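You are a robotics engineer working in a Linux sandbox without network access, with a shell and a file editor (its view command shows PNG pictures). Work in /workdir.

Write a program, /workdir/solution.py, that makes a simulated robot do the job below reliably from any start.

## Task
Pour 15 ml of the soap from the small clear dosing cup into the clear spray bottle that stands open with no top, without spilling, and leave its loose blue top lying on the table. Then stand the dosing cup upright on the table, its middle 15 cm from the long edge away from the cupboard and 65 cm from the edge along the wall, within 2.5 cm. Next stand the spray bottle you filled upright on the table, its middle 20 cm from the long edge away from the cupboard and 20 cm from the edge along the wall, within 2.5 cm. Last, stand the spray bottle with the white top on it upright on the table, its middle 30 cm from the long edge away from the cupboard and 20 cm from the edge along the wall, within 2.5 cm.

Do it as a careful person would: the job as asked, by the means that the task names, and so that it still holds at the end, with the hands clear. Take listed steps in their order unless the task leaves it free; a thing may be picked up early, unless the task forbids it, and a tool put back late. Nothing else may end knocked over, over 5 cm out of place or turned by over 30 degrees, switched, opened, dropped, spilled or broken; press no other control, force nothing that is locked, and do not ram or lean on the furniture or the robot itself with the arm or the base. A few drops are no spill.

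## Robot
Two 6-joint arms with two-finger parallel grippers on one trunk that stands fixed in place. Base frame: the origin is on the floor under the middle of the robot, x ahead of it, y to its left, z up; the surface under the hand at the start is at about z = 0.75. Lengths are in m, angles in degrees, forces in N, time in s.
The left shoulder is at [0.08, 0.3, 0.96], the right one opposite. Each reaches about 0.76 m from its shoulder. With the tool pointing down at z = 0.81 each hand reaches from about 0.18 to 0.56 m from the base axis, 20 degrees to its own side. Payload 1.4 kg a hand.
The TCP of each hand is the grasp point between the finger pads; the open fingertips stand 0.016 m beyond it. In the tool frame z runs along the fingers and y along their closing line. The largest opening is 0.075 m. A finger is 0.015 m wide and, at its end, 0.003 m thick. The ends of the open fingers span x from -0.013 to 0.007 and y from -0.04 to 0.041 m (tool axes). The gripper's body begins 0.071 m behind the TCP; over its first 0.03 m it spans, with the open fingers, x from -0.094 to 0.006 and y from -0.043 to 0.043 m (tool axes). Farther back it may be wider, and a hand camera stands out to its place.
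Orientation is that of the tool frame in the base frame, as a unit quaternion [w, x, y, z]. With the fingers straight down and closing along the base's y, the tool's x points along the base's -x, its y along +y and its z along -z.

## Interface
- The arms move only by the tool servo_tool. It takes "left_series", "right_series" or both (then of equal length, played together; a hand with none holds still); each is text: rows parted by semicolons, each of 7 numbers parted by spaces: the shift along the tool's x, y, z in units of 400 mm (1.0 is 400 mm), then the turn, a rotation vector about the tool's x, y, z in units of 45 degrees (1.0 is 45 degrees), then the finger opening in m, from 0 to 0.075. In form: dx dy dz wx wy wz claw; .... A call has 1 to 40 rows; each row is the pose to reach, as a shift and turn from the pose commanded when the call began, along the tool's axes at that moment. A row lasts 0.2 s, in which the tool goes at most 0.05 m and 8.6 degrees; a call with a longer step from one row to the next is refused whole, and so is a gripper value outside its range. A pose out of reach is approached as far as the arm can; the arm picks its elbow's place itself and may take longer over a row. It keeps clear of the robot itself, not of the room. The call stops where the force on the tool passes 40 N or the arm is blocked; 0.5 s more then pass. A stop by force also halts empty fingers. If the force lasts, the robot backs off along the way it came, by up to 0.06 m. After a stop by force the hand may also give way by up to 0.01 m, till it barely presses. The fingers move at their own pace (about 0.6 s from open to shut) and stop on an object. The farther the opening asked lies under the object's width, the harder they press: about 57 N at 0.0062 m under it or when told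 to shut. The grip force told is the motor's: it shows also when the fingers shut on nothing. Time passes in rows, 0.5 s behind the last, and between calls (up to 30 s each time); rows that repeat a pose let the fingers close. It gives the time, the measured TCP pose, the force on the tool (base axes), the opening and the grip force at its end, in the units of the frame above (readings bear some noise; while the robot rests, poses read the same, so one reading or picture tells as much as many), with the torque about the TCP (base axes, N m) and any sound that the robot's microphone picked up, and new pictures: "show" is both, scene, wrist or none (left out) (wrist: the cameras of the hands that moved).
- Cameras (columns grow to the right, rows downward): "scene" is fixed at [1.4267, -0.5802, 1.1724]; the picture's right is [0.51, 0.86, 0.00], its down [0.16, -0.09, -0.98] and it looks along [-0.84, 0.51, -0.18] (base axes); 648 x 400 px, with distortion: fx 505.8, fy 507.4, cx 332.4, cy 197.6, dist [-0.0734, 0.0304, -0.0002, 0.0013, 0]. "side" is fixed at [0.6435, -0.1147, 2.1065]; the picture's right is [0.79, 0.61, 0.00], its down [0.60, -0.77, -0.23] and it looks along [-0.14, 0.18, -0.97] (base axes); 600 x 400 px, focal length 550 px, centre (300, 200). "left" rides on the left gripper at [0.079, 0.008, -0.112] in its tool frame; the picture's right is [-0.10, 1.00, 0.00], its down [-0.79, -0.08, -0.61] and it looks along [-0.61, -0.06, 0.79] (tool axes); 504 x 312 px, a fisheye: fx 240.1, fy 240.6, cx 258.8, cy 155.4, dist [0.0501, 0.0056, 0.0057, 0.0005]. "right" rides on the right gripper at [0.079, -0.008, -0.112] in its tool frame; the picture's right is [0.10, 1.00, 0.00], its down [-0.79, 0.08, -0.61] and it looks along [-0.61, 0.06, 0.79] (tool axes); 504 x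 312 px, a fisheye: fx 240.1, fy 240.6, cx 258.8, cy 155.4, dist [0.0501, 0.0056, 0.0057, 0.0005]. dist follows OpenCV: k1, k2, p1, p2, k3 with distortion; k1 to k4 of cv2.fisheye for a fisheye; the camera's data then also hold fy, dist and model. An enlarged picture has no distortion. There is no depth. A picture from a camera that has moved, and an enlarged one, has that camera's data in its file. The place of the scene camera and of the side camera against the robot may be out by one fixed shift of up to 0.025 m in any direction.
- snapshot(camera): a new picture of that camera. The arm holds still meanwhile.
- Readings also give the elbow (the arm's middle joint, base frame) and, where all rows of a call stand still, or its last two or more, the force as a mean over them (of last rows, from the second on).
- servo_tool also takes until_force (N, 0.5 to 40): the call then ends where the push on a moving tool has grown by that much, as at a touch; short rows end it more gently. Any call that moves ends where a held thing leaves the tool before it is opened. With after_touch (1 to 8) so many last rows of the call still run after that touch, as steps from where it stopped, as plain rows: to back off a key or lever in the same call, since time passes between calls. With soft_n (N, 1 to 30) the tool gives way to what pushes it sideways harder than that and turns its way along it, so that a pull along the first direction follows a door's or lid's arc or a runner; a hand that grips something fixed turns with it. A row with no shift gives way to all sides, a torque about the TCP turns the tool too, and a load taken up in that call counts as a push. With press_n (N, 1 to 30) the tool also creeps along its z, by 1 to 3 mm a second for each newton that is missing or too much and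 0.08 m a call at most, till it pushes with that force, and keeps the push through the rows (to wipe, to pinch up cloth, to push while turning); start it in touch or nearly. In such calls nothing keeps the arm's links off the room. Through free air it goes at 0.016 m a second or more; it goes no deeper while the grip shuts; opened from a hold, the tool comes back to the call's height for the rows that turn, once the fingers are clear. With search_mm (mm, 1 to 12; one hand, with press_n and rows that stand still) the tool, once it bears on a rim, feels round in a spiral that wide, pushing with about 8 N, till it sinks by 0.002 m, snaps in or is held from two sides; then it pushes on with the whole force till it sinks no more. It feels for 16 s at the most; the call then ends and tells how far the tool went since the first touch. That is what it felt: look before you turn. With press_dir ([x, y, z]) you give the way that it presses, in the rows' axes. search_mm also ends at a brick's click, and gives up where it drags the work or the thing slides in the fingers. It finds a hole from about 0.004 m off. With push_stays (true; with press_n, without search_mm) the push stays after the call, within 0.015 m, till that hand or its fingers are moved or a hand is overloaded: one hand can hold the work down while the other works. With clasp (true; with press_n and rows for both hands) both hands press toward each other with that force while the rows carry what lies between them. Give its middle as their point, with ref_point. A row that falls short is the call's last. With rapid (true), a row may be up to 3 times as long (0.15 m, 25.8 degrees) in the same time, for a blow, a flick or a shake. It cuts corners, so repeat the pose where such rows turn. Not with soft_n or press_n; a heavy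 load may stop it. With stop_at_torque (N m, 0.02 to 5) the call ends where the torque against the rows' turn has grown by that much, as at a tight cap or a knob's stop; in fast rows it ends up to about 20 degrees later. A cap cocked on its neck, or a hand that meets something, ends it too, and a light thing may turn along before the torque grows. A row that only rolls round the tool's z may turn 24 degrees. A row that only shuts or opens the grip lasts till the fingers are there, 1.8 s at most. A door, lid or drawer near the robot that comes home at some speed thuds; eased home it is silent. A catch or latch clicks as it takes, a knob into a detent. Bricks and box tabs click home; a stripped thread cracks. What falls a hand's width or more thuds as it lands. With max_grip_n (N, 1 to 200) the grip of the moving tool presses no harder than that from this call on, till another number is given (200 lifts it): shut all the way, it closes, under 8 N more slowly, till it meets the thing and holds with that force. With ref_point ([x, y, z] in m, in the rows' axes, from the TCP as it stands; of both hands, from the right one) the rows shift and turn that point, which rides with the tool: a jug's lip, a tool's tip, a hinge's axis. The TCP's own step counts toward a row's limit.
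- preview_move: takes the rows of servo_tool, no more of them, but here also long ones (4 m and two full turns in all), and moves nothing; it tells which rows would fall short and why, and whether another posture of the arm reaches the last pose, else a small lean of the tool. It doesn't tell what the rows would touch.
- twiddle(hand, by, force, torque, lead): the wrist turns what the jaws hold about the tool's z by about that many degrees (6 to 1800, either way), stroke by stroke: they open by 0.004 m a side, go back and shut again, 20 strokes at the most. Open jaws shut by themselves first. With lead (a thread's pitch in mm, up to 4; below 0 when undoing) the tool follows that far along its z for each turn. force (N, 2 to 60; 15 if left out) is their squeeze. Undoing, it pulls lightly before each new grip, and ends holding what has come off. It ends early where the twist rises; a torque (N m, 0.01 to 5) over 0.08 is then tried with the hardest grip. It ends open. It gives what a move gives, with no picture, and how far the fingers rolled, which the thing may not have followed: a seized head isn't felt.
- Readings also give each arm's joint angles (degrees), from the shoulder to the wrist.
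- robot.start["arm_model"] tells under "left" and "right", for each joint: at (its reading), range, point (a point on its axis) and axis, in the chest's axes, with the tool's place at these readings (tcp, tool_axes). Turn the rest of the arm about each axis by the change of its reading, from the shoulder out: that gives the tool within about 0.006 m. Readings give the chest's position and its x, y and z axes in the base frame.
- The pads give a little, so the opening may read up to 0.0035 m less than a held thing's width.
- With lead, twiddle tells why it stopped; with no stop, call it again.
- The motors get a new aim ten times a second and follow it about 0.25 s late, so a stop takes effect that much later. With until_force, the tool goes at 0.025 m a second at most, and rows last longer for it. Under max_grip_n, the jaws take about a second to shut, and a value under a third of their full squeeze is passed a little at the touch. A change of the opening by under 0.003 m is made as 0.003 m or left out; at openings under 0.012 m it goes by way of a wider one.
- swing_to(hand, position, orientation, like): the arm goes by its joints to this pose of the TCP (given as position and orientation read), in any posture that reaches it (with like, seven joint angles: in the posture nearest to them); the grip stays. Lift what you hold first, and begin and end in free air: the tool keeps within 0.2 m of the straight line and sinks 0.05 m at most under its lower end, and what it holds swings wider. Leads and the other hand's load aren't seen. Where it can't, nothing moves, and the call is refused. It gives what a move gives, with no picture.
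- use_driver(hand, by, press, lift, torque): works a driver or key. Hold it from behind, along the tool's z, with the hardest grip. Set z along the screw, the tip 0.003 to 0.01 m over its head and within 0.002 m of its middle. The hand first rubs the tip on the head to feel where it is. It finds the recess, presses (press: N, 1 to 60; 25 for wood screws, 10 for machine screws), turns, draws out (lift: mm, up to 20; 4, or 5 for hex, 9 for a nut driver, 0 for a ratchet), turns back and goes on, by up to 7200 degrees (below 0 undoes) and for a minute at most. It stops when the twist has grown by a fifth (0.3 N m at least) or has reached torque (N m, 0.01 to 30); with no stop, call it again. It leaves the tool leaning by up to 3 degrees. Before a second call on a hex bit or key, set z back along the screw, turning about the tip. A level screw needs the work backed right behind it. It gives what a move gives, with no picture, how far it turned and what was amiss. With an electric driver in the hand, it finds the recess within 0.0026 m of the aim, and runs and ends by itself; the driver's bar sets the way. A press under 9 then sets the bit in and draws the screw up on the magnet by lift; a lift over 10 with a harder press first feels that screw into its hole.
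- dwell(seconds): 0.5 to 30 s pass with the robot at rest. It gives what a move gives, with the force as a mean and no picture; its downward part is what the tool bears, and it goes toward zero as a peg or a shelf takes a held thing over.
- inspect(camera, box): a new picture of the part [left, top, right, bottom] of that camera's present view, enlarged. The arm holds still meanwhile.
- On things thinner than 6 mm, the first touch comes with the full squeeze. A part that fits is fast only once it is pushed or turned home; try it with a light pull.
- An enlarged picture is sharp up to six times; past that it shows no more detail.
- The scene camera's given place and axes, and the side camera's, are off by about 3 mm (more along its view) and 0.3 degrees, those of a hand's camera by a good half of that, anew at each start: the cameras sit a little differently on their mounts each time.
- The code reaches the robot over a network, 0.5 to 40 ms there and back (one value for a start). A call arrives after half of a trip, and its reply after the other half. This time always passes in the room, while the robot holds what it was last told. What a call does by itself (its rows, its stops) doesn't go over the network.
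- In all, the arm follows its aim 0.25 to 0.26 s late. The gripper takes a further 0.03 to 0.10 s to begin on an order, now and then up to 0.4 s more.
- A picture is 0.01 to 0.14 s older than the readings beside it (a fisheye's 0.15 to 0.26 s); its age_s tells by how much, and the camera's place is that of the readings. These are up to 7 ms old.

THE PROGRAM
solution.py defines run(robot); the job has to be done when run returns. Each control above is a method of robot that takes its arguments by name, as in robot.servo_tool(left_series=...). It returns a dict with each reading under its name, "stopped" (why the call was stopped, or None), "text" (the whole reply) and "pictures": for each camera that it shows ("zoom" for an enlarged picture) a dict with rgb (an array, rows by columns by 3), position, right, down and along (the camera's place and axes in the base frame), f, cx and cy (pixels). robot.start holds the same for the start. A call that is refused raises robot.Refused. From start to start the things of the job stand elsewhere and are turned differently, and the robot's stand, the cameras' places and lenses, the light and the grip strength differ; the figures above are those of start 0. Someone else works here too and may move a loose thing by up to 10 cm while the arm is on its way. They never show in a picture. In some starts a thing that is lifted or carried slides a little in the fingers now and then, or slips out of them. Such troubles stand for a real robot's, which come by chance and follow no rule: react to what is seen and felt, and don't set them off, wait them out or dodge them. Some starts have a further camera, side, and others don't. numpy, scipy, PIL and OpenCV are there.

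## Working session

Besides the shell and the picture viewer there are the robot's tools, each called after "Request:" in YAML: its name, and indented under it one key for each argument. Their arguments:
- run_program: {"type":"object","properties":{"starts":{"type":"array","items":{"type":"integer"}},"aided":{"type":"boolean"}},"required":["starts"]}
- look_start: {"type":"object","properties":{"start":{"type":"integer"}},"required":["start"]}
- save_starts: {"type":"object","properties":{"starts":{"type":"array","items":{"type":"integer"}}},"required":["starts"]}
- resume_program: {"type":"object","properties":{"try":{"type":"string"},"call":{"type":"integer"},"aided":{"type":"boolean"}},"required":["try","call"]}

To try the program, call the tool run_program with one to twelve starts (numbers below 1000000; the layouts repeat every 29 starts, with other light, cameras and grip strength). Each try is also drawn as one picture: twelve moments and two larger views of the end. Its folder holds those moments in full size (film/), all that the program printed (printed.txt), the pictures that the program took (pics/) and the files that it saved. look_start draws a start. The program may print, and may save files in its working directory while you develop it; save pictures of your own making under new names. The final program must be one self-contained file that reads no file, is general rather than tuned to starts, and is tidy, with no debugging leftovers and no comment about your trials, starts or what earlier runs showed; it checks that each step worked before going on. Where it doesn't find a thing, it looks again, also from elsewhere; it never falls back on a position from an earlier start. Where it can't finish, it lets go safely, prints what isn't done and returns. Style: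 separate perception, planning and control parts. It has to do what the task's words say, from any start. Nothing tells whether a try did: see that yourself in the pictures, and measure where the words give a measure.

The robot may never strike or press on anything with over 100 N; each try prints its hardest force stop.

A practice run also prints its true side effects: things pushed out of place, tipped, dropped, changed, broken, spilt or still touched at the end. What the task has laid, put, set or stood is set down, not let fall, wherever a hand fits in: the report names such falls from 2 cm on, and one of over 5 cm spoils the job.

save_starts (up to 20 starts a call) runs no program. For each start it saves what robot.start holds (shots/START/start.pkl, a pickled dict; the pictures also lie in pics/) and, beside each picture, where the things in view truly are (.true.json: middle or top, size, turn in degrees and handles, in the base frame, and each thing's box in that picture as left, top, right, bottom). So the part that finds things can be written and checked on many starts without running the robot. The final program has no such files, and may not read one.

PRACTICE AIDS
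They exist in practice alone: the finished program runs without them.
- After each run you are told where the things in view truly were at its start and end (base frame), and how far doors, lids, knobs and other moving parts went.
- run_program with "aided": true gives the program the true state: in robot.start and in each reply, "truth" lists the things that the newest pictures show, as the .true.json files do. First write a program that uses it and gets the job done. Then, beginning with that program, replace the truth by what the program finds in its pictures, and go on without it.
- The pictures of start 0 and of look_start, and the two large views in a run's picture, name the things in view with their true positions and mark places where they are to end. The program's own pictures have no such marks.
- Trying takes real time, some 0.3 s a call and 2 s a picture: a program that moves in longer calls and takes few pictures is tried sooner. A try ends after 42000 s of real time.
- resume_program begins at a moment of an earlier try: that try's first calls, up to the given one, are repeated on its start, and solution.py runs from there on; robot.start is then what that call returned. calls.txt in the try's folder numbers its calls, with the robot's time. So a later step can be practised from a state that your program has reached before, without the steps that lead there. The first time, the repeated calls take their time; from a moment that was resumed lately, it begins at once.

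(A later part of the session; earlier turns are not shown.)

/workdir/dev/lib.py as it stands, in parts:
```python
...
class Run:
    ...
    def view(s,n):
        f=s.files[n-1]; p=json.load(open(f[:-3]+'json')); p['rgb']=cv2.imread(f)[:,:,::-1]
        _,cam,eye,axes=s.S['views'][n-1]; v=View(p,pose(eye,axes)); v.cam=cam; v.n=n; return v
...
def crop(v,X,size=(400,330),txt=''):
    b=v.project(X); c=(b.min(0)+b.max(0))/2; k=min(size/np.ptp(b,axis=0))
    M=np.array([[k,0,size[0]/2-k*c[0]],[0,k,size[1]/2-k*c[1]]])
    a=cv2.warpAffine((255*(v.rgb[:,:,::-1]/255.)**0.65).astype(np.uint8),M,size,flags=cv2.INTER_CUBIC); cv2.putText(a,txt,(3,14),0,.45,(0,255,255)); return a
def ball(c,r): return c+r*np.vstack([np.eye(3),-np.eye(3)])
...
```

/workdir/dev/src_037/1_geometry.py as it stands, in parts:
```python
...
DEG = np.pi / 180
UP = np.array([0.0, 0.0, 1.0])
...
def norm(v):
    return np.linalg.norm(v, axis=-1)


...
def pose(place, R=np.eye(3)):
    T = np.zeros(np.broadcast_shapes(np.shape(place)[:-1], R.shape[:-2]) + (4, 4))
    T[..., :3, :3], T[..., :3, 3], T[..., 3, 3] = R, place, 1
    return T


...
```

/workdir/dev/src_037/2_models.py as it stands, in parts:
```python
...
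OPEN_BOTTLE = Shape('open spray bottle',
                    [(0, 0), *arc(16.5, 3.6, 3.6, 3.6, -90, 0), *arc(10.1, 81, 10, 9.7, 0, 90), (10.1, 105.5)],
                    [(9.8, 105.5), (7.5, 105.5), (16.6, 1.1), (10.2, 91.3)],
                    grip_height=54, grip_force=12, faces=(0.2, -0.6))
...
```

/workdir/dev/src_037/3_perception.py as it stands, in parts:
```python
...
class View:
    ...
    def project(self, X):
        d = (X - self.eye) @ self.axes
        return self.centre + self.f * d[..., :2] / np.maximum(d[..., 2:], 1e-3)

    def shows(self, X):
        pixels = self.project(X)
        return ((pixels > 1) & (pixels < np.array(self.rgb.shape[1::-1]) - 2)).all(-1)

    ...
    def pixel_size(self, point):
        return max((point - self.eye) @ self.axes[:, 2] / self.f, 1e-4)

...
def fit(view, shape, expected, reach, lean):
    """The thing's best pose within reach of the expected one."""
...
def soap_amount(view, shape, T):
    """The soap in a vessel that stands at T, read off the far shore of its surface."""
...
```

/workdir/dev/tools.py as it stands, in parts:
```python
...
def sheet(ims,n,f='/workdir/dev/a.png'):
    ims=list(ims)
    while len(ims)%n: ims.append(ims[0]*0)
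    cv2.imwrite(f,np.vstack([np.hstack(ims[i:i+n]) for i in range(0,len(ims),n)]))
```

Request:
run_program:
  starts: [438,439,440,441,442,443,444,445,446,447,448,449]

```text
start 438: the program ran to its end; ended at 220 s after 285 calls; force stops 0; side effects: none; picture: runs/038_start438/film.png
truly, at the start (base frame, m): dosing cup middle [0.575, -0.212, 0.774], turned -147.0 degrees; tall spray bottle middle [0.453, 0.02, 0.803], turned -23.0 degrees; table top top [0.7, -0.175, 0.75], turned 0.0 degrees; slim spray bottle middle [0.5, 0.12, 0.795], turned 0.0 degrees; white spray button middle [0.5, 0.12, 0.859], slid to -0.0 (shut 0.0, open 0.005); spray hood middle [0.5, 0.12, 0.856], turned 0.0 degrees; spray top middle [0.5, 0.12, 0.803], turned 0.0 degrees; jar lid middle [0.59, -0.35, 0.779], turned 0.0 degrees; travel jar middle [0.59, -0.35, 0.766], turned 0.0 degrees; bottle cap middle [0.6, -0.48, 0.831], turned -85.0 degrees; medium travel bottle middle [0.6, -0.48, 0.793], turned -85.0 degrees; spray top middle [0.65, 0.132, 0.762], turned 0.0 degrees; sponge middle [0.72, -0.35, 0.766]; bottle cap middle [0.69, -0.485, 0.831], turned -95.0 degrees; medium travel bottle middle [0.69, -0.485, 0.793], turned -95.0 degrees; blue spray button middle [0.65, 0.069, 0.762], slid to -0.0 (shut 0.0, open 0.005)
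truly, at the end (base frame, m): dosing cup middle [0.387, -0.196, 0.774], turned 169.0 degrees; tall spray bottle middle [0.436, 0.254, 0.803], turned -7.0 degrees; table top top [0.7, -0.175, 0.75], turned 0.0 degrees; slim spray bottle middle [0.538, 0.252, 0.795], turned 0.0 degrees; white spray button middle [0.538, 0.252, 0.859], slid to -0.0 (shut 0.0, open 0.005); spray hood middle [0.538, 0.252, 0.856], turned 0.0 degrees; spray top middle [0.538, 0.252, 0.803], turned 0.0 degrees; jar lid middle [0.59, -0.35, 0.779], turned 0.0 degrees; travel jar middle [0.59, -0.35, 0.766], turned 0.0 degrees; bottle cap middle [0.6, -0.48, 0.831], turned -85.0 degrees; medium travel bottle middle [0.6, -0.48, 0.793], turned -85.0 degrees; spray top middle [0.65, 0.132, 0.762], turned 0.0 degrees; blue spray button middle [0.65, 0.069, 0.762], slid to -0.0 (shut 0.0, open 0.005)
truly, parts that move: white spray button slides from 0 (shut) to 5 (open) mm: -0 at the start, -0 to -0 on the way, -0 at the end; blue spray button slides from 0 (shut) to 5 (open) mm: -0 at the start, -0 to -0 on the way, -0 at the end; pump swivel turns from 0 (shut) to 360 (open) degrees: 0 at the start, 0 to 0 on the way, 0 at the end; soap pump slides from 0 (shut) to 11 (open) mm: -0 at the start, -0 to -0 on the way, -0 at the end
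The cup shows 2.0 of its 19.4 ml, and the bottle 16.2 ml.
Done.

start 439: the program ran to its end; ended at 202 s after 277 calls; force stops 0; side effects: none; picture: runs/038_start439/film.png
truly, at the start (base frame, m): dosing cup middle [0.576, -0.175, 0.774], turned 179.0 degrees; tall spray bottle middle [0.453, 0.04, 0.803], turned 60.0 degrees; table top top [0.8, -0.125, 0.75], turned 0.0 degrees; slim spray bottle middle [0.6, 0.17, 0.795], turned 0.0 degrees; white spray button middle [0.6, 0.17, 0.859], slid to -0.0 (shut 0.0, open 0.005); spray hood middle [0.6, 0.17, 0.856], turned 0.0 degrees; spray top middle [0.6, 0.17, 0.803], turned 0.0 degrees; jar lid middle [0.69, -0.3, 0.779], turned 0.0 degrees; travel jar middle [0.69, -0.3, 0.766], turned 0.0 degrees; bottle cap middle [0.7, -0.43, 0.831], turned -85.0 degrees; medium travel bottle middle [0.7, -0.43, 0.793], turned -85.0 degrees; spray top middle [0.75, 0.182, 0.762], turned 0.0 degrees; blue spray button middle [0.75, 0.119, 0.762], slid to -0.0 (shut 0.0, open 0.005); bottle cap middle [0.79, -0.435, 0.831], turned -95.0 degrees; medium travel bottle middle [0.79, -0.435, 0.793], turned -95.0 degrees; sponge middle [0.82, -0.3, 0.766]
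truly, at the end (base frame, m): dosing cup middle [0.486, -0.146, 0.774], turned -174.0 degrees; tall spray bottle middle [0.54, 0.301, 0.803], turned 92.0 degrees; table top top [0.8, -0.125, 0.75], turned 0.0 degrees; slim spray bottle middle [0.639, 0.299, 0.795], turned 40.0 degrees; white spray button middle [0.639, 0.299, 0.859], slid to -0.0 (shut 0.0, open 0.005); spray hood middle [0.639, 0.299, 0.856], turned 40.0 degrees; spray top middle [0.639, 0.299, 0.803], turned 40.0 degrees; jar lid middle [0.69, -0.3, 0.779], turned 0.0 degrees; travel jar middle [0.69, -0.3, 0.766], turned 0.0 degrees; bottle cap middle [0.7, -0.43, 0.831], turned -85.0 degrees
truly, parts that move: white spray button slides from 0 (shut) to 5 (open) mm: -0 at the start, -0 to -0 on the way, -0 at the end; blue spray button slides from 0 (shut) to 5 (open) mm: -0 at the start, -0 to -0 on the way, -0 at the end; pump swivel turns from 0 (shut) to 360 (open) degrees: 0 at the start, 0 to 0 on the way, 0 at the end; soap pump slides from 0 (shut) to 11 (open) mm: -0 at the start, -0 to -0 on the way, -0 at the end
The cup shows 2.7 of its 19.9 ml, and the bottle 15.5 ml.
Done.

start 440: the program ran to its end; ended at 268 s after 306 calls; force stops 0; side effects: none; picture: runs/038_start440/film.png
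truly, at the start (base frame, m): dosing cup middle [0.603, -0.117, 0.774], turned -65.0 degrees; tall spray bottle middle [0.568, 0.057, 0.803], turned -78.0 degrees; table top top [0.75, -0.175, 0.75], turned 0.0 degrees; slim spray bottle middle [0.55, 0.12, 0.795], turned 0.0 degrees; white spray button middle [0.55, 0.12, 0.859], slid to -0.0 (shut 0.0, open 0.005); spray hood middle [0.55, 0.12, 0.856], turned 0.0 degrees; spray top middle [0.55, 0.12, 0.803], turned 0.0 degrees; jar lid middle [0.64, -0.35, 0.779], turned 0.0 degrees; travel jar middle [0.64, -0.35, 0.766], turned 0.0 degrees; bottle cap middle [0.65, -0.48, 0.831], turned -85.0 degrees; medium travel bottle middle [0.65, -0.48, 0.793], turned -85.0 degrees; spray top middle [0.7, 0.132, 0.762], turned 0.0 degrees; bottle cap middle [0.74, -0.485, 0.831], turned -95.0 degrees; sponge middle [0.77, -0.35, 0.766]; medium travel bottle middle [0.74, -0.485, 0.793], turned -95.0 degrees; blue spray button middle [0.7, 0.069, 0.762], slid to -0.0 (shut 0.0, open 0.005)
truly, at the end (base frame, m): dosing cup middle [0.44, -0.2, 0.774], turned -82.0 degrees; tall spray bottle middle [0.486, 0.247, 0.803], turned -111.0 degrees; table top top [0.75, -0.175, 0.75], turned 0.0 degrees; slim spray bottle middle [0.588, 0.248, 0.795], turned 7.0 degrees; white spray button middle [0.588, 0.248, 0.859], slid to -0.0 (shut 0.0, open 0.005); spray hood middle [0.588, 0.248, 0.856], turned 7.0 degrees; spray top middle [0.588, 0.248, 0.803], turned 7.0 degrees; jar lid middle [0.64, -0.35, 0.779], turned 0.0 degrees; travel jar middle [0.64, -0.35, 0.766], turned 0.0 degrees; bottle cap middle [0.65, -0.48, 0.831], turned -85.0 degrees; medium travel bottle middle [0.65, -0.48, 0.793], turned -85.0 degrees
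truly, parts that move: white spray button slides from 0 (shut) to 5 (open) mm: -0 at the start, -0 to -0 on the way, -0 at the end; blue spray button slides from 0 (shut) to 5 (open) mm: -0 at the start, -0 to -0 on the way, -0 at the end; pump swivel turns from 0 (shut) to 360 (open) degrees: 0 at the start, 0 to 0 on the way, 0 at the end; soap pump slides from 0 (shut) to 11 (open) mm: -0 at the start, -0 to -0 on the way, -0 at the end
The cup shows 1.3 of its 20.3 ml, and the bottle 15.1 ml.
Done.

start 441: the program ran to its end; ended at 274 s after 325 calls; force stops 0; side effects: none; picture: runs/038_start441/film.png
truly, at the start (base frame, m): dosing cup middle [0.685, -0.054, 0.774], turned -163.0 degrees; tall spray bottle middle [0.551, 0.025, 0.803], turned 46.0 degrees; table top top [0.75, -0.125, 0.75], turned 0.0 degrees; slim spray bottle middle [0.55, 0.17, 0.795], turned 0.0 degrees; white spray button middle [0.55, 0.17, 0.859], slid to -0.0 (shut 0.0, open 0.005); spray hood middle [0.55, 0.17, 0.856], turned 0.0 degrees; spray top middle [0.55, 0.17, 0.803], turned 0.0 degrees; jar lid middle [0.64, -0.3, 0.779], turned 0.0 degrees; travel jar middle [0.64, -0.3, 0.766], turned 0.0 degrees; bottle cap middle [0.65, -0.43, 0.831], turned -85.0 degrees; medium travel bottle middle [0.65, -0.43, 0.793], turned -85.0 degrees; spray top middle [0.7, 0.182, 0.762], turned 0.0 degrees; bottle cap middle [0.74, -0.435, 0.831], turned -95.0 degrees; blue spray button middle [0.7, 0.119, 0.762], slid to -0.0 (shut 0.0, open 0.005); medium travel bottle middle [0.74, -0.435, 0.793], turned -95.0 degrees; sponge middle [0.77, -0.3, 0.766]
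truly, at the end (base frame, m): dosing cup middle [0.44, -0.145, 0.774], turned 163.0 degrees; tall spray bottle middle [0.49, 0.3, 0.803], turned 70.0 degrees; table top top [0.75, -0.125, 0.75], turned 0.0 degrees; slim spray bottle middle [0.587, 0.299, 0.795], turned 31.0 degrees; white spray button middle [0.587, 0.299, 0.859], slid to -0.0 (shut 0.0, open 0.005); spray hood middle [0.587, 0.299, 0.856], turned 31.0 degrees; spray top middle [0.587, 0.299, 0.803], turned 31.0 degrees; jar lid middle [0.64, -0.3, 0.779], turned 0.0 degrees; travel jar middle [0.64, -0.3, 0.766], turned 0.0 degrees; bottle cap middle [0.65, -0.43, 0.831], turned -85.0 degrees; medium travel bottle middle [0.65, -0.43, 0.793], turned -85.0 degrees; spray top middle [0.7, 0.182, 0.762], turned 0.0 degrees
truly, parts that move: white spray button slides from 0 (shut) to 5 (open) mm: -0 at the start, -0 to -0 on the way, -0 at the end; blue spray button slides from 0 (shut) to 5 (open) mm: -0 at the start, -0 to -0 on the way, -0 at the end; pump swivel turns from 0 (shut) to 360 (open) degrees: 0 at the start, 0 to 0 on the way, 0 at the end; soap pump slides from 0 (shut) to 11 (open) mm: -0 at the start, -0 to -0 on the way, -0 at the end
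The cup shows 3.7 of its 20.3 ml, and the bottle 14.9 ml.
Done.

start 442: the program ran to its end; ended at 274 s after 318 calls; force stops 0; side effects: none; picture: runs/038_start442/film.png
truly, at the start (base frame, m): dosing cup middle [0.64, -0.181, 0.774], turned -25.0 degrees; tall spray bottle middle [0.432, 0.128, 0.803], turned 8.0 degrees; table top top [0.75, -0.175, 0.75], turned 0.0 degrees; slim spray bottle middle [0.55, 0.12, 0.795], turned 0.0 degrees; white spray button middle [0.55, 0.12, 0.859], slid to -0.0 (shut 0.0, open 0.005); spray hood middle [0.55, 0.12, 0.856], turned 0.0 degrees; spray top middle [0.55, 0.12, 0.803], turned 0.0 degrees; jar lid middle [0.64, -0.35, 0.779], turned 0.0 degrees; travel jar middle [0.64, -0.35, 0.766], turned 0.0 degrees; bottle cap middle [0.65, -0.48, 0.831], turned -85.0 degrees; medium travel bottle middle [0.65, -0.48, 0.793], turned -85.0 degrees; spray top middle [0.7, 0.132, 0.762], turned 0.0 degrees; bottle cap middle [0.74, -0.485, 0.831], turned -95.0 degrees; sponge middle [0.77, -0.35, 0.766]; medium travel bottle middle [0.74, -0.485, 0.793], turned -95.0 degrees; blue spray button middle [0.7, 0.069, 0.762], slid to -0.0 (shut 0.0, open 0.005)
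truly, at the end (base frame, m): dosing cup middle [0.441, -0.198, 0.774], turned -45.0 degrees; tall spray bottle middle [0.49, 0.249, 0.803], turned 70.0 degrees; table top top [0.75, -0.175, 0.75], turned 0.0 degrees; slim spray bottle middle [0.585, 0.249, 0.795], turned 47.0 degrees; white spray button middle [0.585, 0.249, 0.859], slid to -0.0 (shut 0.0, open 0.005); spray hood middle [0.585, 0.249, 0.856], turned 47.0 degrees; spray top middle [0.585, 0.249, 0.803], turned 47.0 degrees; jar lid middle [0.64, -0.35, 0.779], turned 0.0 degrees; travel jar middle [0.64, -0.35, 0.766], turned 0.0 degrees; bottle cap middle [0.65, -0.48, 0.831], turned -85.0 degrees; medium travel bottle middle [0.65, -0.48, 0.793], turned -85.0 degrees
truly, parts that move: white spray button slides from 0 (shut) to 5 (open) mm: -0 at the start, -0 to -0 on the way, -0 at the end; blue spray button slides from 0 (shut) to 5 (open) mm: -0 at the start, -0 to -0 on the way, -0 at the end; pump swivel turns from 0 (shut) to 360 (open) degrees: 0 at the start, 0 to 0 on the way, 0 at the end; soap pump slides from 0 (shut) to 11 (open) mm: -0 at the start, -0 to -0 on the way, -0 at the end
The cup shows 1.9 of its 20.3 ml, and the bottle 15.2 ml.
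Done.

start 443: the program ran to its end; ended at 201 s after 276 calls; force stops 0; side effects: none; picture: runs/038_start443/film.png
truly, at the start (base frame, m): dosing cup middle [0.637, 0.004, 0.774], turned 71.0 degrees; tall spray bottle middle [0.426, 0.039, 0.803], turned 163.0 degrees; table top top [0.8, -0.125, 0.75], turned 0.0 degrees; slim spray bottle middle [0.6, 0.17, 0.795], turned 0.0 degrees; white spray button middle [0.6, 0.17, 0.859], slid to -0.0 (shut 0.0, open 0.005); spray hood middle [0.6, 0.17, 0.856], turned 0.0 degrees; spray top middle [0.6, 0.17, 0.803], turned 0.0 degrees; jar lid middle [0.69, -0.3, 0.779], turned 0.0 degrees; travel jar middle [0.69, -0.3, 0.766], turned 0.0 degrees; bottle cap middle [0.7, -0.43, 0.831], turned -85.0 degrees; medium travel bottle middle [0.7, -0.43, 0.793], turned -85.0 degrees; spray top middle [0.75, 0.182, 0.762], turned 0.0 degrees; blue spray button middle [0.75, 0.119, 0.762], slid to -0.0 (shut 0.0, open 0.005); bottle cap middle [0.79, -0.435, 0.831], turned -95.0 degrees; medium travel bottle middle [0.79, -0.435, 0.793], turned -95.0 degrees; sponge middle [0.82, -0.3, 0.766]
truly, at the end (base frame, m): dosing cup middle [0.488, -0.15, 0.774], turned 64.0 degrees; tall spray bottle middle [0.536, 0.302, 0.803], turned -166.0 degrees; table top top [0.8, -0.125, 0.75], turned 0.0 degrees; slim spray bottle middle [0.637, 0.3, 0.795], turned 37.0 degrees; white spray button middle [0.637, 0.3, 0.859], slid to -0.0 (shut 0.0, open 0.005); spray hood middle [0.637, 0.3, 0.856], turned 37.0 degrees; spray top middle [0.637, 0.3, 0.803], turned 37.0 degrees; jar lid middle [0.69, -0.3, 0.779], turned 0.0 degrees; travel jar middle [0.69, -0.3, 0.766], turned 0.0 degrees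; bottle cap middle [0.7, -0.43, 0.831], turned -85.0 degrees; medium travel bottle middle [0.7, -0.43, 0.793], turned -85.0 degrees
truly, parts that move: white spray button slides from 0 (shut) to 5 (open) mm: -0 at the start, -0 to -0 on the way, -0 at the end; blue spray button slides from 0 (shut) to 5 (open) mm: -0 at the start, -0 to -0 on the way, -0 at the end; pump swivel turns from 0 (shut) to 360 (open) degrees: 0 at the start, 0 to 0 on the way, 0 at the end; soap pump slides from 0 (shut) to 11 (open) mm: -0 at the start, -0 to -0 on the way, -0 at the end
The cup shows 3.6 of its 20.1 ml, and the bottle 15.1 ml.
Done.

start 444: the program ran to its end; ended at 243 s after 318 calls; force stops 0; side effects: none; picture: runs/038_start444/film.png
truly, at the start (base frame, m): dosing cup middle [0.686, -0.122, 0.774], turned 6.0 degrees; tall spray bottle middle [0.579, -0.065, 0.803], turned -20.0 degrees; table top top [0.75, -0.175, 0.75], turned 0.0 degrees; slim spray bottle middle [0.55, 0.12, 0.795], turned 0.0 degrees; white spray button middle [0.55, 0.12, 0.859], slid to -0.0 (shut 0.0, open 0.005); spray hood middle [0.55, 0.12, 0.856], turned 0.0 degrees; spray top middle [0.55, 0.12, 0.803], turned 0.0 degrees; jar lid middle [0.64, -0.35, 0.779], turned 0.0 degrees; travel jar middle [0.64, -0.35, 0.766], turned 0.0 degrees; bottle cap middle [0.65, -0.48, 0.831], turned -85.0 degrees; medium travel bottle middle [0.65, -0.48, 0.793], turned -85.0 degrees; spray top middle [0.7, 0.132, 0.762], turned 0.0 degrees; bottle cap middle [0.74, -0.485, 0.831], turned -95.0 degrees; sponge middle [0.77, -0.35, 0.766]; blue spray button middle [0.7, 0.069, 0.762], slid to -0.0 (shut 0.0, open 0.005); medium travel bottle middle [0.74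, -0.485, 0.793], turned -95.0 degrees
truly, at the end (base frame, m): dosing cup middle [0.442, -0.196, 0.774], turned 41.0 degrees; tall spray bottle middle [0.487, 0.252, 0.803], turned 21.0 degrees; table top top [0.75, -0.175, 0.75], turned 0.0 degrees; slim spray bottle middle [0.585, 0.247, 0.795], turned -8.0 degrees; white spray button middle [0.585, 0.247, 0.859], slid to -0.0 (shut 0.0, open 0.005); spray hood middle [0.585, 0.247, 0.856], turned -8.0 degrees; spray top middle [0.585, 0.247, 0.803], turned -8.0 degrees; jar lid middle [0.64, -0.35, 0.779], turned 0.0 degrees; travel jar middle [0.64, -0.35, 0.766], turned 0.0 degrees; bottle cap middle [0.65, -0.48, 0.831], turned -85.0 degrees; medium travel bottle middle [0.65, -0.48, 0.793], turned -85.0 degrees
truly, parts that move: white spray button slides from 0 (shut) to 5 (open) mm: -0 at the start, -0 to -0 on the way, -0 at the end; blue spray button slides from 0 (shut) to 5 (open) mm: -0 at the start, -0 to -0 on the way, -0 at the end; pump swivel turns from 0 (shut) to 360 (open) degrees: 0 at the start, 0 to 0 on the way, 0 at the end; soap pump slides from 0 (shut) to 11 (open) mm: -0 at the start, -0 to -0 on the way, -0 at the end
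The cup shows 4.3 of its 20.7 ml, and the bottle 14.9 ml.
Done.

start 445: the program ran to its end; ended at 256 s after 319 calls; force stops 0; side effects: none; picture: runs/038_start445/film.png
truly, at the start (base frame, m): dosing cup middle [0.594, -0.061, 0.774], turned 76.0 degrees; tall spray bottle middle [0.551, 0.007, 0.803], turned 0.0 degrees; table top top [0.75, -0.175, 0.75], turned 0.0 degrees; slim spray bottle middle [0.55, 0.12, 0.795], turned 0.0 degrees; white spray button middle [0.55, 0.12, 0.859], slid to -0.0 (shut 0.0, open 0.005); spray hood middle [0.55, 0.12, 0.856], turned 0.0 degrees; spray top middle [0.55, 0.12, 0.803], turned 0.0 degrees; jar lid middle [0.64, -0.35, 0.779], turned 0.0 degrees; travel jar middle [0.64, -0.35, 0.766], turned 0.0 degrees; bottle cap middle [0.65, -0.48, 0.831], turned -85.0 degrees; medium travel bottle middle [0.65, -0.48, 0.793], turned -85.0 degrees; spray top middle [0.7, 0.132, 0.762], turned 0.0 degrees; bottle cap middle [0.74, -0.485, 0.831], turned -95.0 degrees; sponge middle [0.77, -0.35, 0.766]; medium travel bottle middle [0.74, -0.485, 0.793], turned -95.0 degrees; blue spray button middle [0.7, 0.069, 0.762], slid to -0.0 (shut 0.0, open 0.005)
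truly, at the end (base frame, m): dosing cup middle [0.437, -0.199, 0.774], turned 32.0 degrees; tall spray bottle middle [0.486, 0.25, 0.803], turned -7.0 degrees; table top top [0.75, -0.175, 0.75], turned 0.0 degrees; slim spray bottle middle [0.587, 0.25, 0.795], turned 47.0 degrees; white spray button middle [0.587, 0.25, 0.859], slid to -0.0 (shut 0.0, open 0.005); spray hood middle [0.587, 0.25, 0.856], turned 47.0 degrees; spray top middle [0.587, 0.25, 0.803], turned 47.0 degrees; jar lid middle [0.64, -0.35, 0.779], turned 0.0 degrees; travel jar middle [0.64, -0.35, 0.766], turned 0.0 degrees; bottle cap middle [0.65, -0.48, 0.831], turned -85.0 degrees; medium travel bottle middle [0.65, -0.48, 0.793], turned -85.0 degrees
truly, parts that move: white spray button slides from 0 (shut) to 5 (open) mm: -0 at the start, -0 to -0 on the way, -0 at the end; blue spray button slides from 0 (shut) to 5 (open) mm: -0 at the start, -0 to -0 on the way, -0 at the end; pump swivel turns from 0 (shut) to 360 (open) degrees: 0 at the start, 0 to 0 on the way, 0 at the end; soap pump slides from 0 (shut) to 11 (open) mm: -0 at the start, -0 to -0 on the way, -0 at the end
The cup shows 2.0 of its 20.1 ml, and the bottle 14.9 ml.
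Done.

start 446: the program ran to its end; ended at 217 s after 273 calls; force stops 0; side effects: none; picture: runs/038_start446/film.png
truly, at the start (base frame, m): dosing cup middle [0.605, -0.063, 0.774], turned -10.0 degrees; tall spray bottle middle [0.449, 0.071, 0.803], turned -1.0 degrees; table top top [0.75, -0.125, 0.75], turned 0.0 degrees; slim spray bottle middle [0.55, 0.17, 0.795], turned 0.0 degrees; white spray button middle [0.55, 0.17, 0.859], slid to -0.0 (shut 0.0, open 0.005); spray hood middle [0.55, 0.17, 0.856], turned 0.0 degrees; spray top middle [0.55, 0.17, 0.803], turned 0.0 degrees; jar lid middle [0.64, -0.3, 0.779], turned 0.0 degrees; travel jar middle [0.64, -0.3, 0.766], turned 0.0 degrees; bottle cap middle [0.65, -0.43, 0.831], turned -85.0 degrees; medium travel bottle middle [0.65, -0.43, 0.793], turned -85.0 degrees; spray top middle [0.7, 0.182, 0.762], turned 0.0 degrees; bottle cap middle [0.74, -0.435, 0.831], turned -95.0 degrees; blue spray button middle [0.7, 0.119, 0.762], slid to -0.0 (shut 0.0, open 0.005); medium travel bottle middle [0.74, -0.435, 0.793], turned -95.0 degrees; sponge middle [0.77, -0.3, 0.766]
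truly, at the end (base frame, m): dosing cup middle [0.438, -0.151, 0.774], turned -37.0 degrees; tall spray bottle middle [0.486, 0.301, 0.803], turned 27.0 degrees; table top top [0.75, -0.125, 0.75], turned 0.0 degrees; slim spray bottle middle [0.582, 0.299, 0.795], turned 38.0 degrees; white spray button middle [0.582, 0.299, 0.859], slid to -0.0 (shut 0.0, open 0.005); spray hood middle [0.582, 0.299, 0.856], turned 38.0 degrees; spray top middle [0.582, 0.299, 0.803], turned 38.0 degrees; jar lid middle [0.64, -0.3, 0.779], turned 0.0 degrees; travel jar middle [0.64, -0.3, 0.766], turned 0.0 degrees; bottle cap middle [0.65, -0.43, 0.831], turned -85.0 degrees; medium travel bottle middle [0.65, -0.43, 0.793], turned -85.0 degrees
truly, parts that move: white spray button slides from 0 (shut) to 5 (open) mm: -0 at the start, -0 to -0 on the way, -0 at the end; blue spray button slides from 0 (shut) to 5 (open) mm: -0 at the start, -0 to -0 on the way, -0 at the end; pump swivel turns from 0 (shut) to 360 (open) degrees: 0 at the start, 0 to 0 on the way, 0 at the end; soap pump slides from 0 (shut) to 11 (open) mm: -0 at the start, -0 to -0 on the way, -0 at the end
The cup shows 3.8 of its 20.0 ml, and the bottle 14.3 ml.
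Done.

start 447: the program ran to its end; ended at 223 s after 268 calls; force stops 0; side effects: none; picture: runs/038_start447/film.png
truly, at the start (base frame, m): dosing cup middle [0.619, -0.033, 0.774], turned 177.0 degrees; tall spray bottle middle [0.483, -0.034, 0.803], turned -42.0 degrees; table top top [0.75, -0.175, 0.75], turned 0.0 degrees; slim spray bottle middle [0.55, 0.12, 0.795], turned 0.0 degrees; white spray button middle [0.55, 0.12, 0.859], slid to -0.0 (shut 0.0, open 0.005); spray hood middle [0.55, 0.12, 0.856], turned 0.0 degrees; spray top middle [0.55, 0.12, 0.803], turned 0.0 degrees; jar lid middle [0.64, -0.35, 0.779], turned 0.0 degrees; travel jar middle [0.64, -0.35, 0.766], turned 0.0 degrees; bottle cap middle [0.65, -0.48, 0.831], turned -85.0 degrees; medium travel bottle middle [0.65, -0.48, 0.793], turned -85.0 degrees; spray top middle [0.7, 0.132, 0.762], turned 0.0 degrees; bottle cap middle [0.74, -0.485, 0.831], turned -95.0 degrees; sponge middle [0.77, -0.35, 0.766]; medium travel bottle middle [0.74, -0.485, 0.793], turned -95.0 degrees; blue spray button middle [0.7, 0.069, 0.762], slid to -0.0 (shut 0.0, open 0.005)
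truly, at the end (base frame, m): dosing cup middle [0.44, -0.194, 0.774], turned 98.0 degrees; tall spray bottle middle [0.49, 0.251, 0.803], turned -19.0 degrees; table top top [0.75, -0.175, 0.75], turned 0.0 degrees; slim spray bottle middle [0.586, 0.25, 0.795], turned 6.0 degrees; white spray button middle [0.586, 0.25, 0.859], slid to -0.0 (shut 0.0, open 0.005); spray hood middle [0.586, 0.25, 0.856], turned 6.0 degrees; spray top middle [0.586, 0.25, 0.803], turned 6.0 degrees; jar lid middle [0.64, -0.35, 0.779], turned 0.0 degrees; travel jar middle [0.64, -0.35, 0.766], turned 0.0 degrees; bottle cap middle [0.65, -0.48, 0.831], turned -85.0 degrees; medium travel bottle middle [0.65, -0.48, 0.793], turned -85.0 degrees
truly, parts that move: white spray button slides from 0 (shut) to 5 (open) mm: -0 at the start, -0 to -0 on the way, -0 at the end; blue spray button slides from 0 (shut) to 5 (open) mm: -0 at the start, -0 to -0 on the way, -0 at the end; pump swivel turns from 0 (shut) to 360 (open) degrees: 0 at the start, 0 to 0 on the way, 0 at the end; soap pump slides from 0 (shut) to 11 (open) mm: -0 at the start, -0 to -0 on the way, -0 at the end
The cup shows 0.9 of its 20.1 ml, and the bottle 16.1 ml.
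Done.

start 448: the program ran to its end; ended at 230 s after 272 calls; force stops 0; side effects: none; picture: runs/038_start448/film.png
truly, at the start (base frame, m): dosing cup middle [0.705, -0.179, 0.774], turned -110.0 degrees; tall spray bottle middle [0.501, -0.102, 0.803], turned 56.0 degrees; table top top [0.8, -0.175, 0.75], turned 0.0 degrees; slim spray bottle middle [0.6, 0.12, 0.795], turned 0.0 degrees; white spray button middle [0.6, 0.12, 0.859], slid to -0.0 (shut 0.0, open 0.005); spray hood middle [0.6, 0.12, 0.856], turned 0.0 degrees; spray top middle [0.6, 0.12, 0.803], turned 0.0 degrees; jar lid middle [0.69, -0.35, 0.779], turned 0.0 degrees; travel jar middle [0.69, -0.35, 0.766], turned 0.0 degrees; bottle cap middle [0.7, -0.48, 0.831], turned -85.0 degrees; medium travel bottle middle [0.7, -0.48, 0.793], turned -85.0 degrees; spray top middle [0.75, 0.132, 0.762], turned 0.0 degrees; blue spray button middle [0.75, 0.069, 0.762], slid to -0.0 (shut 0.0, open 0.005); bottle cap middle [0.79, -0.485, 0.831], turned -95.0 degrees; sponge middle [0.82, -0.35, 0.766]; medium travel bottle middle [0.79, -0.485, 0.793], turned -95.0 degrees
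truly, at the end (base frame, m): dosing cup middle [0.487, -0.194, 0.774], turned -94.0 degrees; tall spray bottle middle [0.539, 0.251, 0.803], turned 88.0 degrees; table top top [0.8, -0.175, 0.75], turned 0.0 degrees; slim spray bottle middle [0.634, 0.253, 0.795], turned 40.0 degrees; white spray button middle [0.634, 0.253, 0.859], slid to -0.0 (shut 0.0, open 0.005); spray hood middle [0.634, 0.253, 0.856], turned 40.0 degrees; spray top middle [0.634, 0.253, 0.803], turned 40.0 degrees; jar lid middle [0.69, -0.35, 0.779], turned 0.0 degrees; travel jar middle [0.69, -0.35, 0.766], turned 0.0 degrees
truly, parts that move: white spray button slides from 0 (shut) to 5 (open) mm: -0 at the start, -0 to -0 on the way, -0 at the end; blue spray button slides from 0 (shut) to 5 (open) mm: -0 at the start, -0 to -0 on the way, -0 at the end; pump swivel turns from 0 (shut) to 360 (open) degrees: 0 at the start, 0 to 0 on the way, 0 at the end; soap pump slides from 0 (shut) to 11 (open) mm: -0 at the start, -0 to -0 on the way, -0 at the end
The cup shows 2.0 of its 19.8 ml, and the bottle 15.3 ml.
Done.

start 449: the program ran to its end; ended at 256 s after 319 calls; force stops 0; side effects: none; picture: runs/038_start449/film.png
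truly, at the start (base frame, m): dosing cup middle [0.648, -0.154, 0.774], turned -131.0 degrees; tall spray bottle middle [0.573, -0.052, 0.803], turned -13.0 degrees; table top top [0.75, -0.175, 0.75], turned 0.0 degrees; slim spray bottle middle [0.55, 0.12, 0.795], turned 0.0 degrees; white spray button middle [0.55, 0.12, 0.859], slid to -0.0 (shut 0.0, open 0.005); spray hood middle [0.55, 0.12, 0.856], turned 0.0 degrees; spray top middle [0.55, 0.12, 0.803], turned 0.0 degrees; jar lid middle [0.64, -0.35, 0.779], turned 0.0 degrees; travel jar middle [0.64, -0.35, 0.766], turned 0.0 degrees; bottle cap middle [0.65, -0.48, 0.831], turned -85.0 degrees; medium travel bottle middle [0.65, -0.48, 0.793], turned -85.0 degrees; spray top middle [0.7, 0.132, 0.762], turned 0.0 degrees; bottle cap middle [0.74, -0.485, 0.831], turned -95.0 degrees; sponge middle [0.77, -0.35, 0.766]; blue spray button middle [0.7, 0.069, 0.762], slid to -0.0 (shut 0.0, open 0.005); medium travel bottle middle [0.74, -0.485, 0.793], turned -95.0 degrees
truly, at the end (base frame, m): dosing cup middle [0.438, -0.197, 0.774], turned -96.0 degrees; tall spray bottle middle [0.484, 0.25, 0.803], turned 25.0 degrees; table top top [0.75, -0.175, 0.75], turned 0.0 degrees; slim spray bottle middle [0.581, 0.249, 0.795], turned 38.0 degrees; white spray button middle [0.581, 0.249, 0.859], slid to -0.0 (shut 0.0, open 0.005); spray hood middle [0.581, 0.249, 0.856], turned 38.0 degrees; spray top middle [0.581, 0.249, 0.803], turned 38.0 degrees; jar lid middle [0.64, -0.35, 0.779], turned 0.0 degrees; travel jar middle [0.64, -0.35, 0.766], turned 0.0 degrees; bottle cap middle [0.65, -0.48, 0.831], turned -85.0 degrees; medium travel bottle middle [0.65, -0.48, 0.793], turned -85.0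 degrees
truly, parts that move: white spray button slides from 0 (shut) to 5 (open) mm: -0 at the start, -0 to -0 on the way, -0 at the end; blue spray button slides from 0 (shut) to 5 (open) mm: -0 at the start, -0 to -0 on the way, -0 at the end; pump swivel turns from 0 (shut) to 360 (open) degrees: 0 at the start, 0 to 0 on the way, 0 at the end; soap pump slides from 0 (shut) to 11 (open) mm: -0 at the start, -0 to -0 on the way, -0 at the end
The cup shows 4.0 of its 20.2 ml, and the bottle 15.1 ml.
Done.
```

```bash
cd /workdir; cat dev/raw.py; ls runs/038_start438 runs/038_start438/film
```

```text
"""pictures of a try without trace: raw.py RUN t0 t1 [cams] [size]"""
import sys
exec(open('/workdir/dev/lib.py').read())
class Raw:
    def __init__(s,d):
        s.d=sorted(glob.glob(f'/workdir/runs/{d}'))[-1]
        s.files=sorted(glob.glob(s.d+'/pics/*_zoom.png'),key=lambda f:int(f.split('/')[-1].split('_')[0]))
        s.calls=[(int(l.split()[0]),float(l.split()[1]),l.split()[3]) for l in open(s.d+'/calls.txt')]
        s.shots=[c for c in s.calls if c[2]=='inspect']
        s.fixed={k:np.array(json.load(open(f))['position']) for k in ('scene','side') for f in glob.glob(s.d+f'/pics/000_{k}.json')}
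    def cam(s,n):
        p=json.load(open(s.files[n-1][:-3]+'json'))['position']
        for k,q in s.fixed.items():
            if norm(q-p)<.01: return k
        return 'hand'
    def view(s,n):
        f=s.files[n-1]; p=json.load(open(f[:-3]+'json')); p['rgb']=cv2.imread(f)[:,:,::-1]
        v=View(p,camera_pose(p)); v.n=n; v.t=s.shots[n-1][1]; v.cam=s.cam(n); return v
def whole(v,size):
    h,w=v.rgb.shape[:2]; k=min(size[0]/w,size[1]/h); M=np.array([[k,0,0],[0,k,0]])
    a=cv2.warpAffine(cv2.GaussianBlur((255*(v.rgb[:,:,::-1]/255.)**0.65).astype(np.uint8),(0,0),max(.3,.4/k)),M,size,flags=cv2.INTER_CUBIC)
    cv2.putText(a,'#%d %.1f %s'%(v.n,v.t,v.cam),(3,14),0,.45,(0,255,255)); return a
if __name__=='__main__':
    r=Raw(sys.argv[1]); t0,t1=map(float,sys.argv[2:4]); cams=(sys.argv[4:5] or ['scene,side,hand'])[0].split(','); S=int((sys.argv[5:6] or [260])[0])
    ns=[n+1 for n,c in enumerate(r.shots) if t0<=c[1]<=t1 and r.cam(n+1) in cams]; print(len(r.files),len(r.shots),ns)
    sheet([whole(r.view(n),(S,S)) for n in ns],1600//S)
runs/038_start438:
calls.txt
film
film.png
pics
printed.txt
solution.py

runs/038_start438/film:
00_0s.png
01_18s.png
02_34s.png
03_45s.png
04_63s.png
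05_81s.png
06_100s.png
07_120s.png
08_143s.png
09_160s.png
10_189s.png
11_220s.png
```

View /workdir/runs/038_start447/film.png

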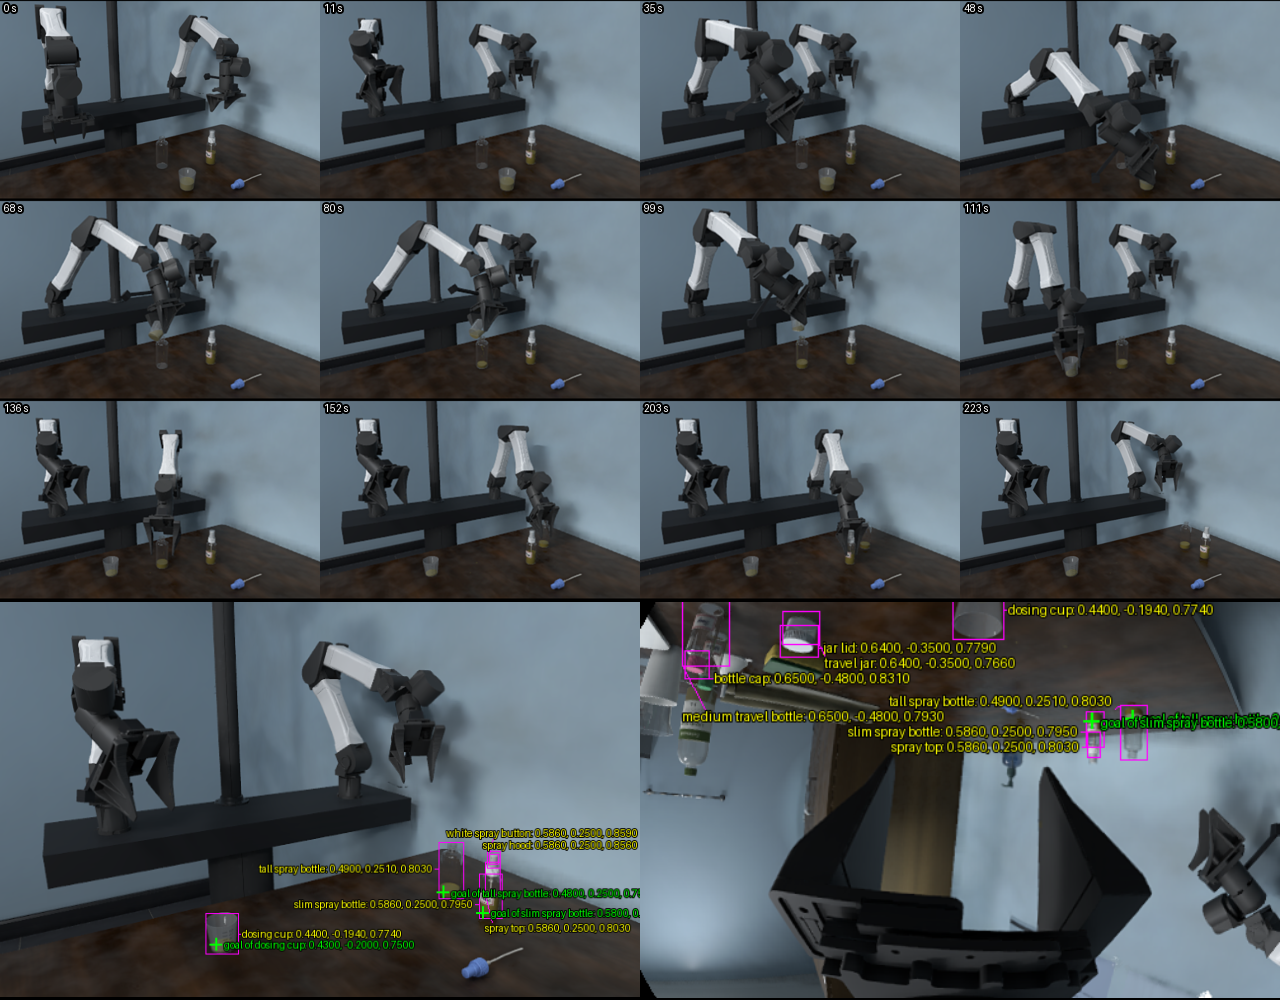

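```bash
cd /workdir/dev && cat > t_end.py <<'E'
import sys; sys.path.insert(0,'/workdir/dev'); from raw import *
ends={438:((.7,-.175),(.387,-.196),(.436,.254),(.538,.252)),439:((.8,-.125),(.486,-.146),(.54,.301),(.639,.299)),440:((.75,-.175),(.44,-.2),(.486,.247),(.588,.248)),
441:((.75,-.125),(.44,-.145),(.49,.3),(.587,.299)),442:((.75,-.175),(.441,-.198),(.49,.249),(.585,.249)),443:((.8,-.125),(.488,-.15),(.536,.302),(.637,.3)),
444:((.75,-.175),(.442,-.196),(.487,.252),(.585,.247)),445:((.75,-.175),(.437,-.199),(.486,.25),(.587,.25)),446:((.75,-.125),(.438,-.151),(.486,.301),(.582,.299)),
447:((.75,-.175),(.44,-.194),(.49,.251),(.586,.25)),448:((.8,-.175),(.487,-.194),(.539,.251),(.634,.253)),449:((.75,-.175),(.438,-.197),(.484,.25),(.581,.249))}
out=[]
for n,(top,*ps) in ends.items():
    c=np.array(top)+[-.47,.625]
    print(n,[round(1000*float(norm(np.array(p)-c-g))) for p,g in zip(ps,[(.15,-.65),(.2,-.2),(.3,-.2)])])
    r=Raw(f'038_start{n}'); B=np.array([*ps[1],.75]); best=None
    for k in range(len(r.shots),len(r.shots)-70,-1):
        p=json.load(open(r.files[k-1][:-3]+'json'))
        if r.cam(k)=='side': continue
        v=r.view(k)
        if v.shows(B+UP*.002) and v.shows(B+UP*.1):
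            f=fit(v,OPEN_BOTTLE,pose(B),0.03,2*DEG)
            q=f.score-100*v.pixel_size(B)
            if best is None or q>best[0]: best=(q,v,f)
    q,v,f=best; P=f.pose[:3,3]
    out.append(crop(v,np.vstack([ball(P+UP*.015,.03),ball(P+UP*.095,.03)]),(260,480),'%d %s %.1f'%(n,v.cam,soap_amount(v,OPEN_BOTTLE,f.pose))))
sheet(out,6)
E
time python3 t_end.py
```

```text
438 [8, 7, 8]
439 [7, 10, 9]
440 [10, 7, 8]
441 [11, 10, 7]
442 [11, 10, 5]
443 [8, 6, 7]
444 [13, 7, 6]
445 [7, 6, 7]
446 [8, 6, 2]
447 [12, 10, 6]
448 [9, 9, 5]
449 [9, 4, 1]
real	2m14.443s
user	2m9.165s
sys	0m7.075s
```

View /workdir/dev/a.png

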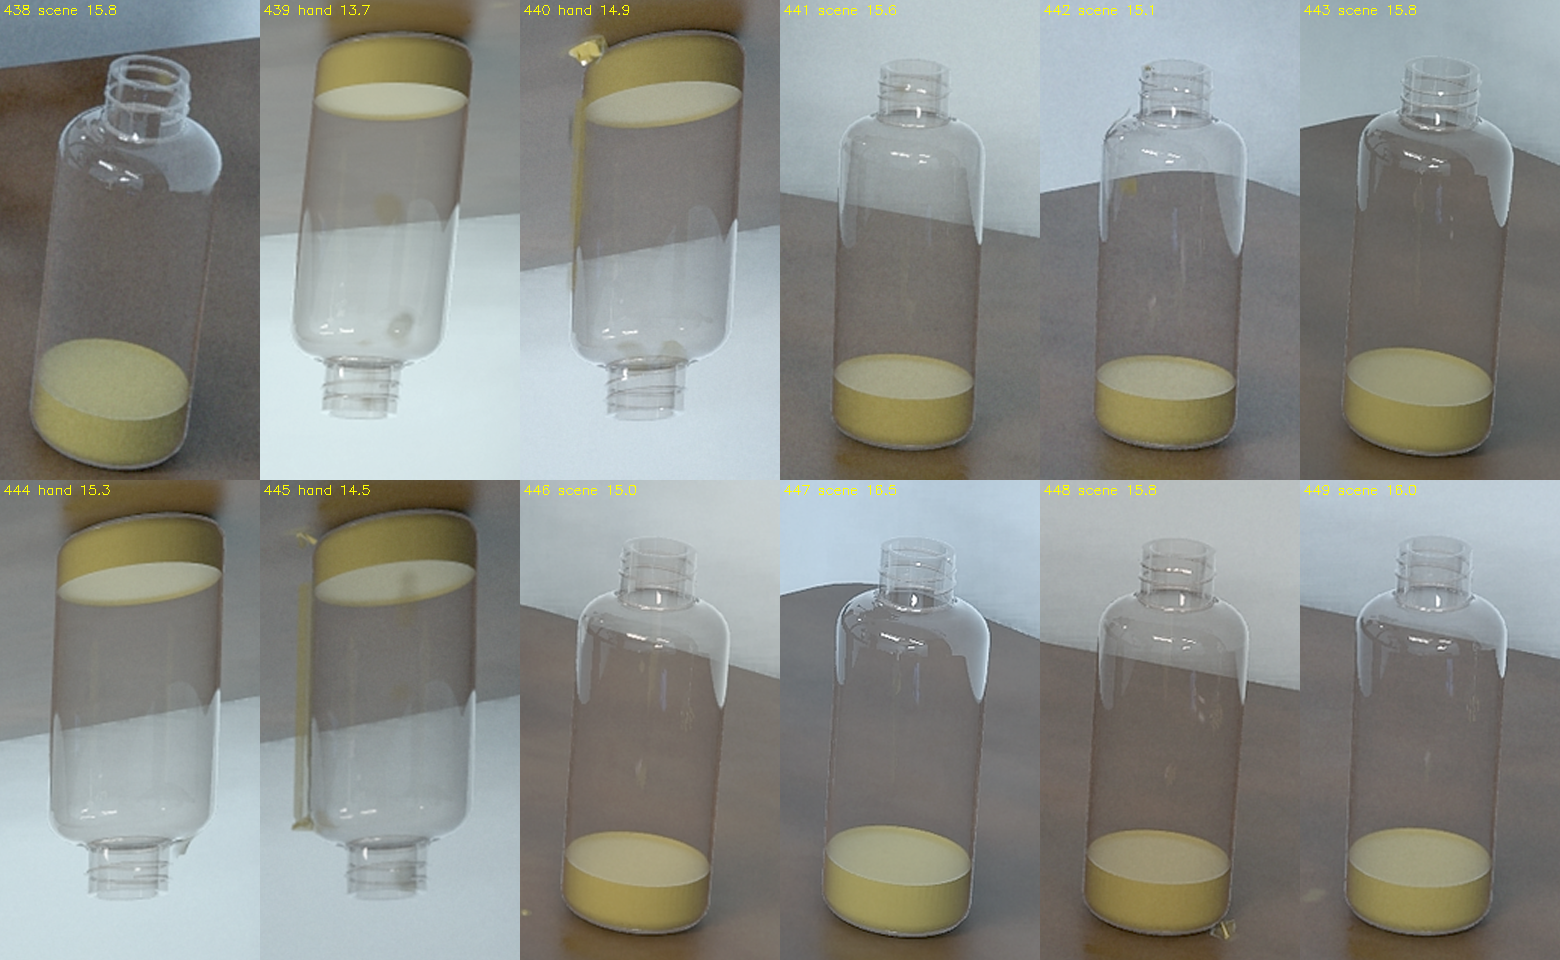

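```bash
cd /workdir && ls -la dev/a.png && cmp solution.py runs/038_start449/solution.py && cmp solution.py runs/037_start426/solution.py && echo "same file as tried"; grep -nE "open\(|truth|pickle|import os|imwrite|_NO_SIDE" solution.py; ls runs/037_start426/pics | wc -l
```

```text
-rw-r--r-- 1 agent agent 1723516 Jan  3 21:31 dev/a.png
same file as tried
442
```

```bash
cd /workdir/dev; cat > t_end2.py <<'E'
import sys; sys.path.insert(0,'/workdir/dev'); from raw import *
out=[]
for n in range(426,438):
    r=Raw(f'037_start{n}'); best=None
    for k in range(len(r.shots),len(r.shots)-40,-1):
        if r.cam(k)=='side': continue
        v=r.view(k)
        Bs=[np.array([x+.007,y,.75]) for x in (.43,.48,.53) for y in (.25,.3)]
        Bs=[B for B in Bs if v.shows(B+UP*.002) and v.shows(B+UP*.1) and v.pixel_size(B)<.0007]
        if not Bs: continue
        mid=np.array(v.rgb.shape[1::-1])/2
        B=min(Bs,key=lambda B:norm(v.project(B+UP*.053)-mid))
        f=fit(v,OPEN_BOTTLE,pose(B),0.03,2*DEG); q=f.score-100*v.pixel_size(B)
        if best is None or q>best[0]: best=(q,v,f)
    if best is None: print(n,'none'); continue
    q,v,f=best; P=f.pose[:3,3]; print(n,round(f.score,2),P.round(3))
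    out.append(crop(v,np.vstack([ball(P+UP*.015,.03),ball(P+UP*.095,.03)]),(260,480),'%d %s %.1f'%(n,v.cam,soap_amount(v,OPEN_BOTTLE,f.pose))))
sheet(out,6)
E
time python3 t_end2.py
```

```text
426 0.75 [0.58 0.26 0.71]
427 0.79 [0.43 0.26 0.75]
428 0.76 [0.54 0.26 0.78]
429 0.78 [0.47 0.29 0.76]
430 0.8 [0.58 0.26 0.76]
431 0.8 [0.49 0.26 0.76]
432 0.77 [0.54 0.25 0.78]
433 0.81 [0.5  0.25 0.75]
434 0.78 [0.44 0.25 0.73]
435 0.77 [0.5  0.3  0.73]
436 0.8 [0.47 0.24 0.75]
437 0.78 [0.52 0.32 0.75]
real	1m53.294s
user	1m47.079s
sys	0m7.130s
```

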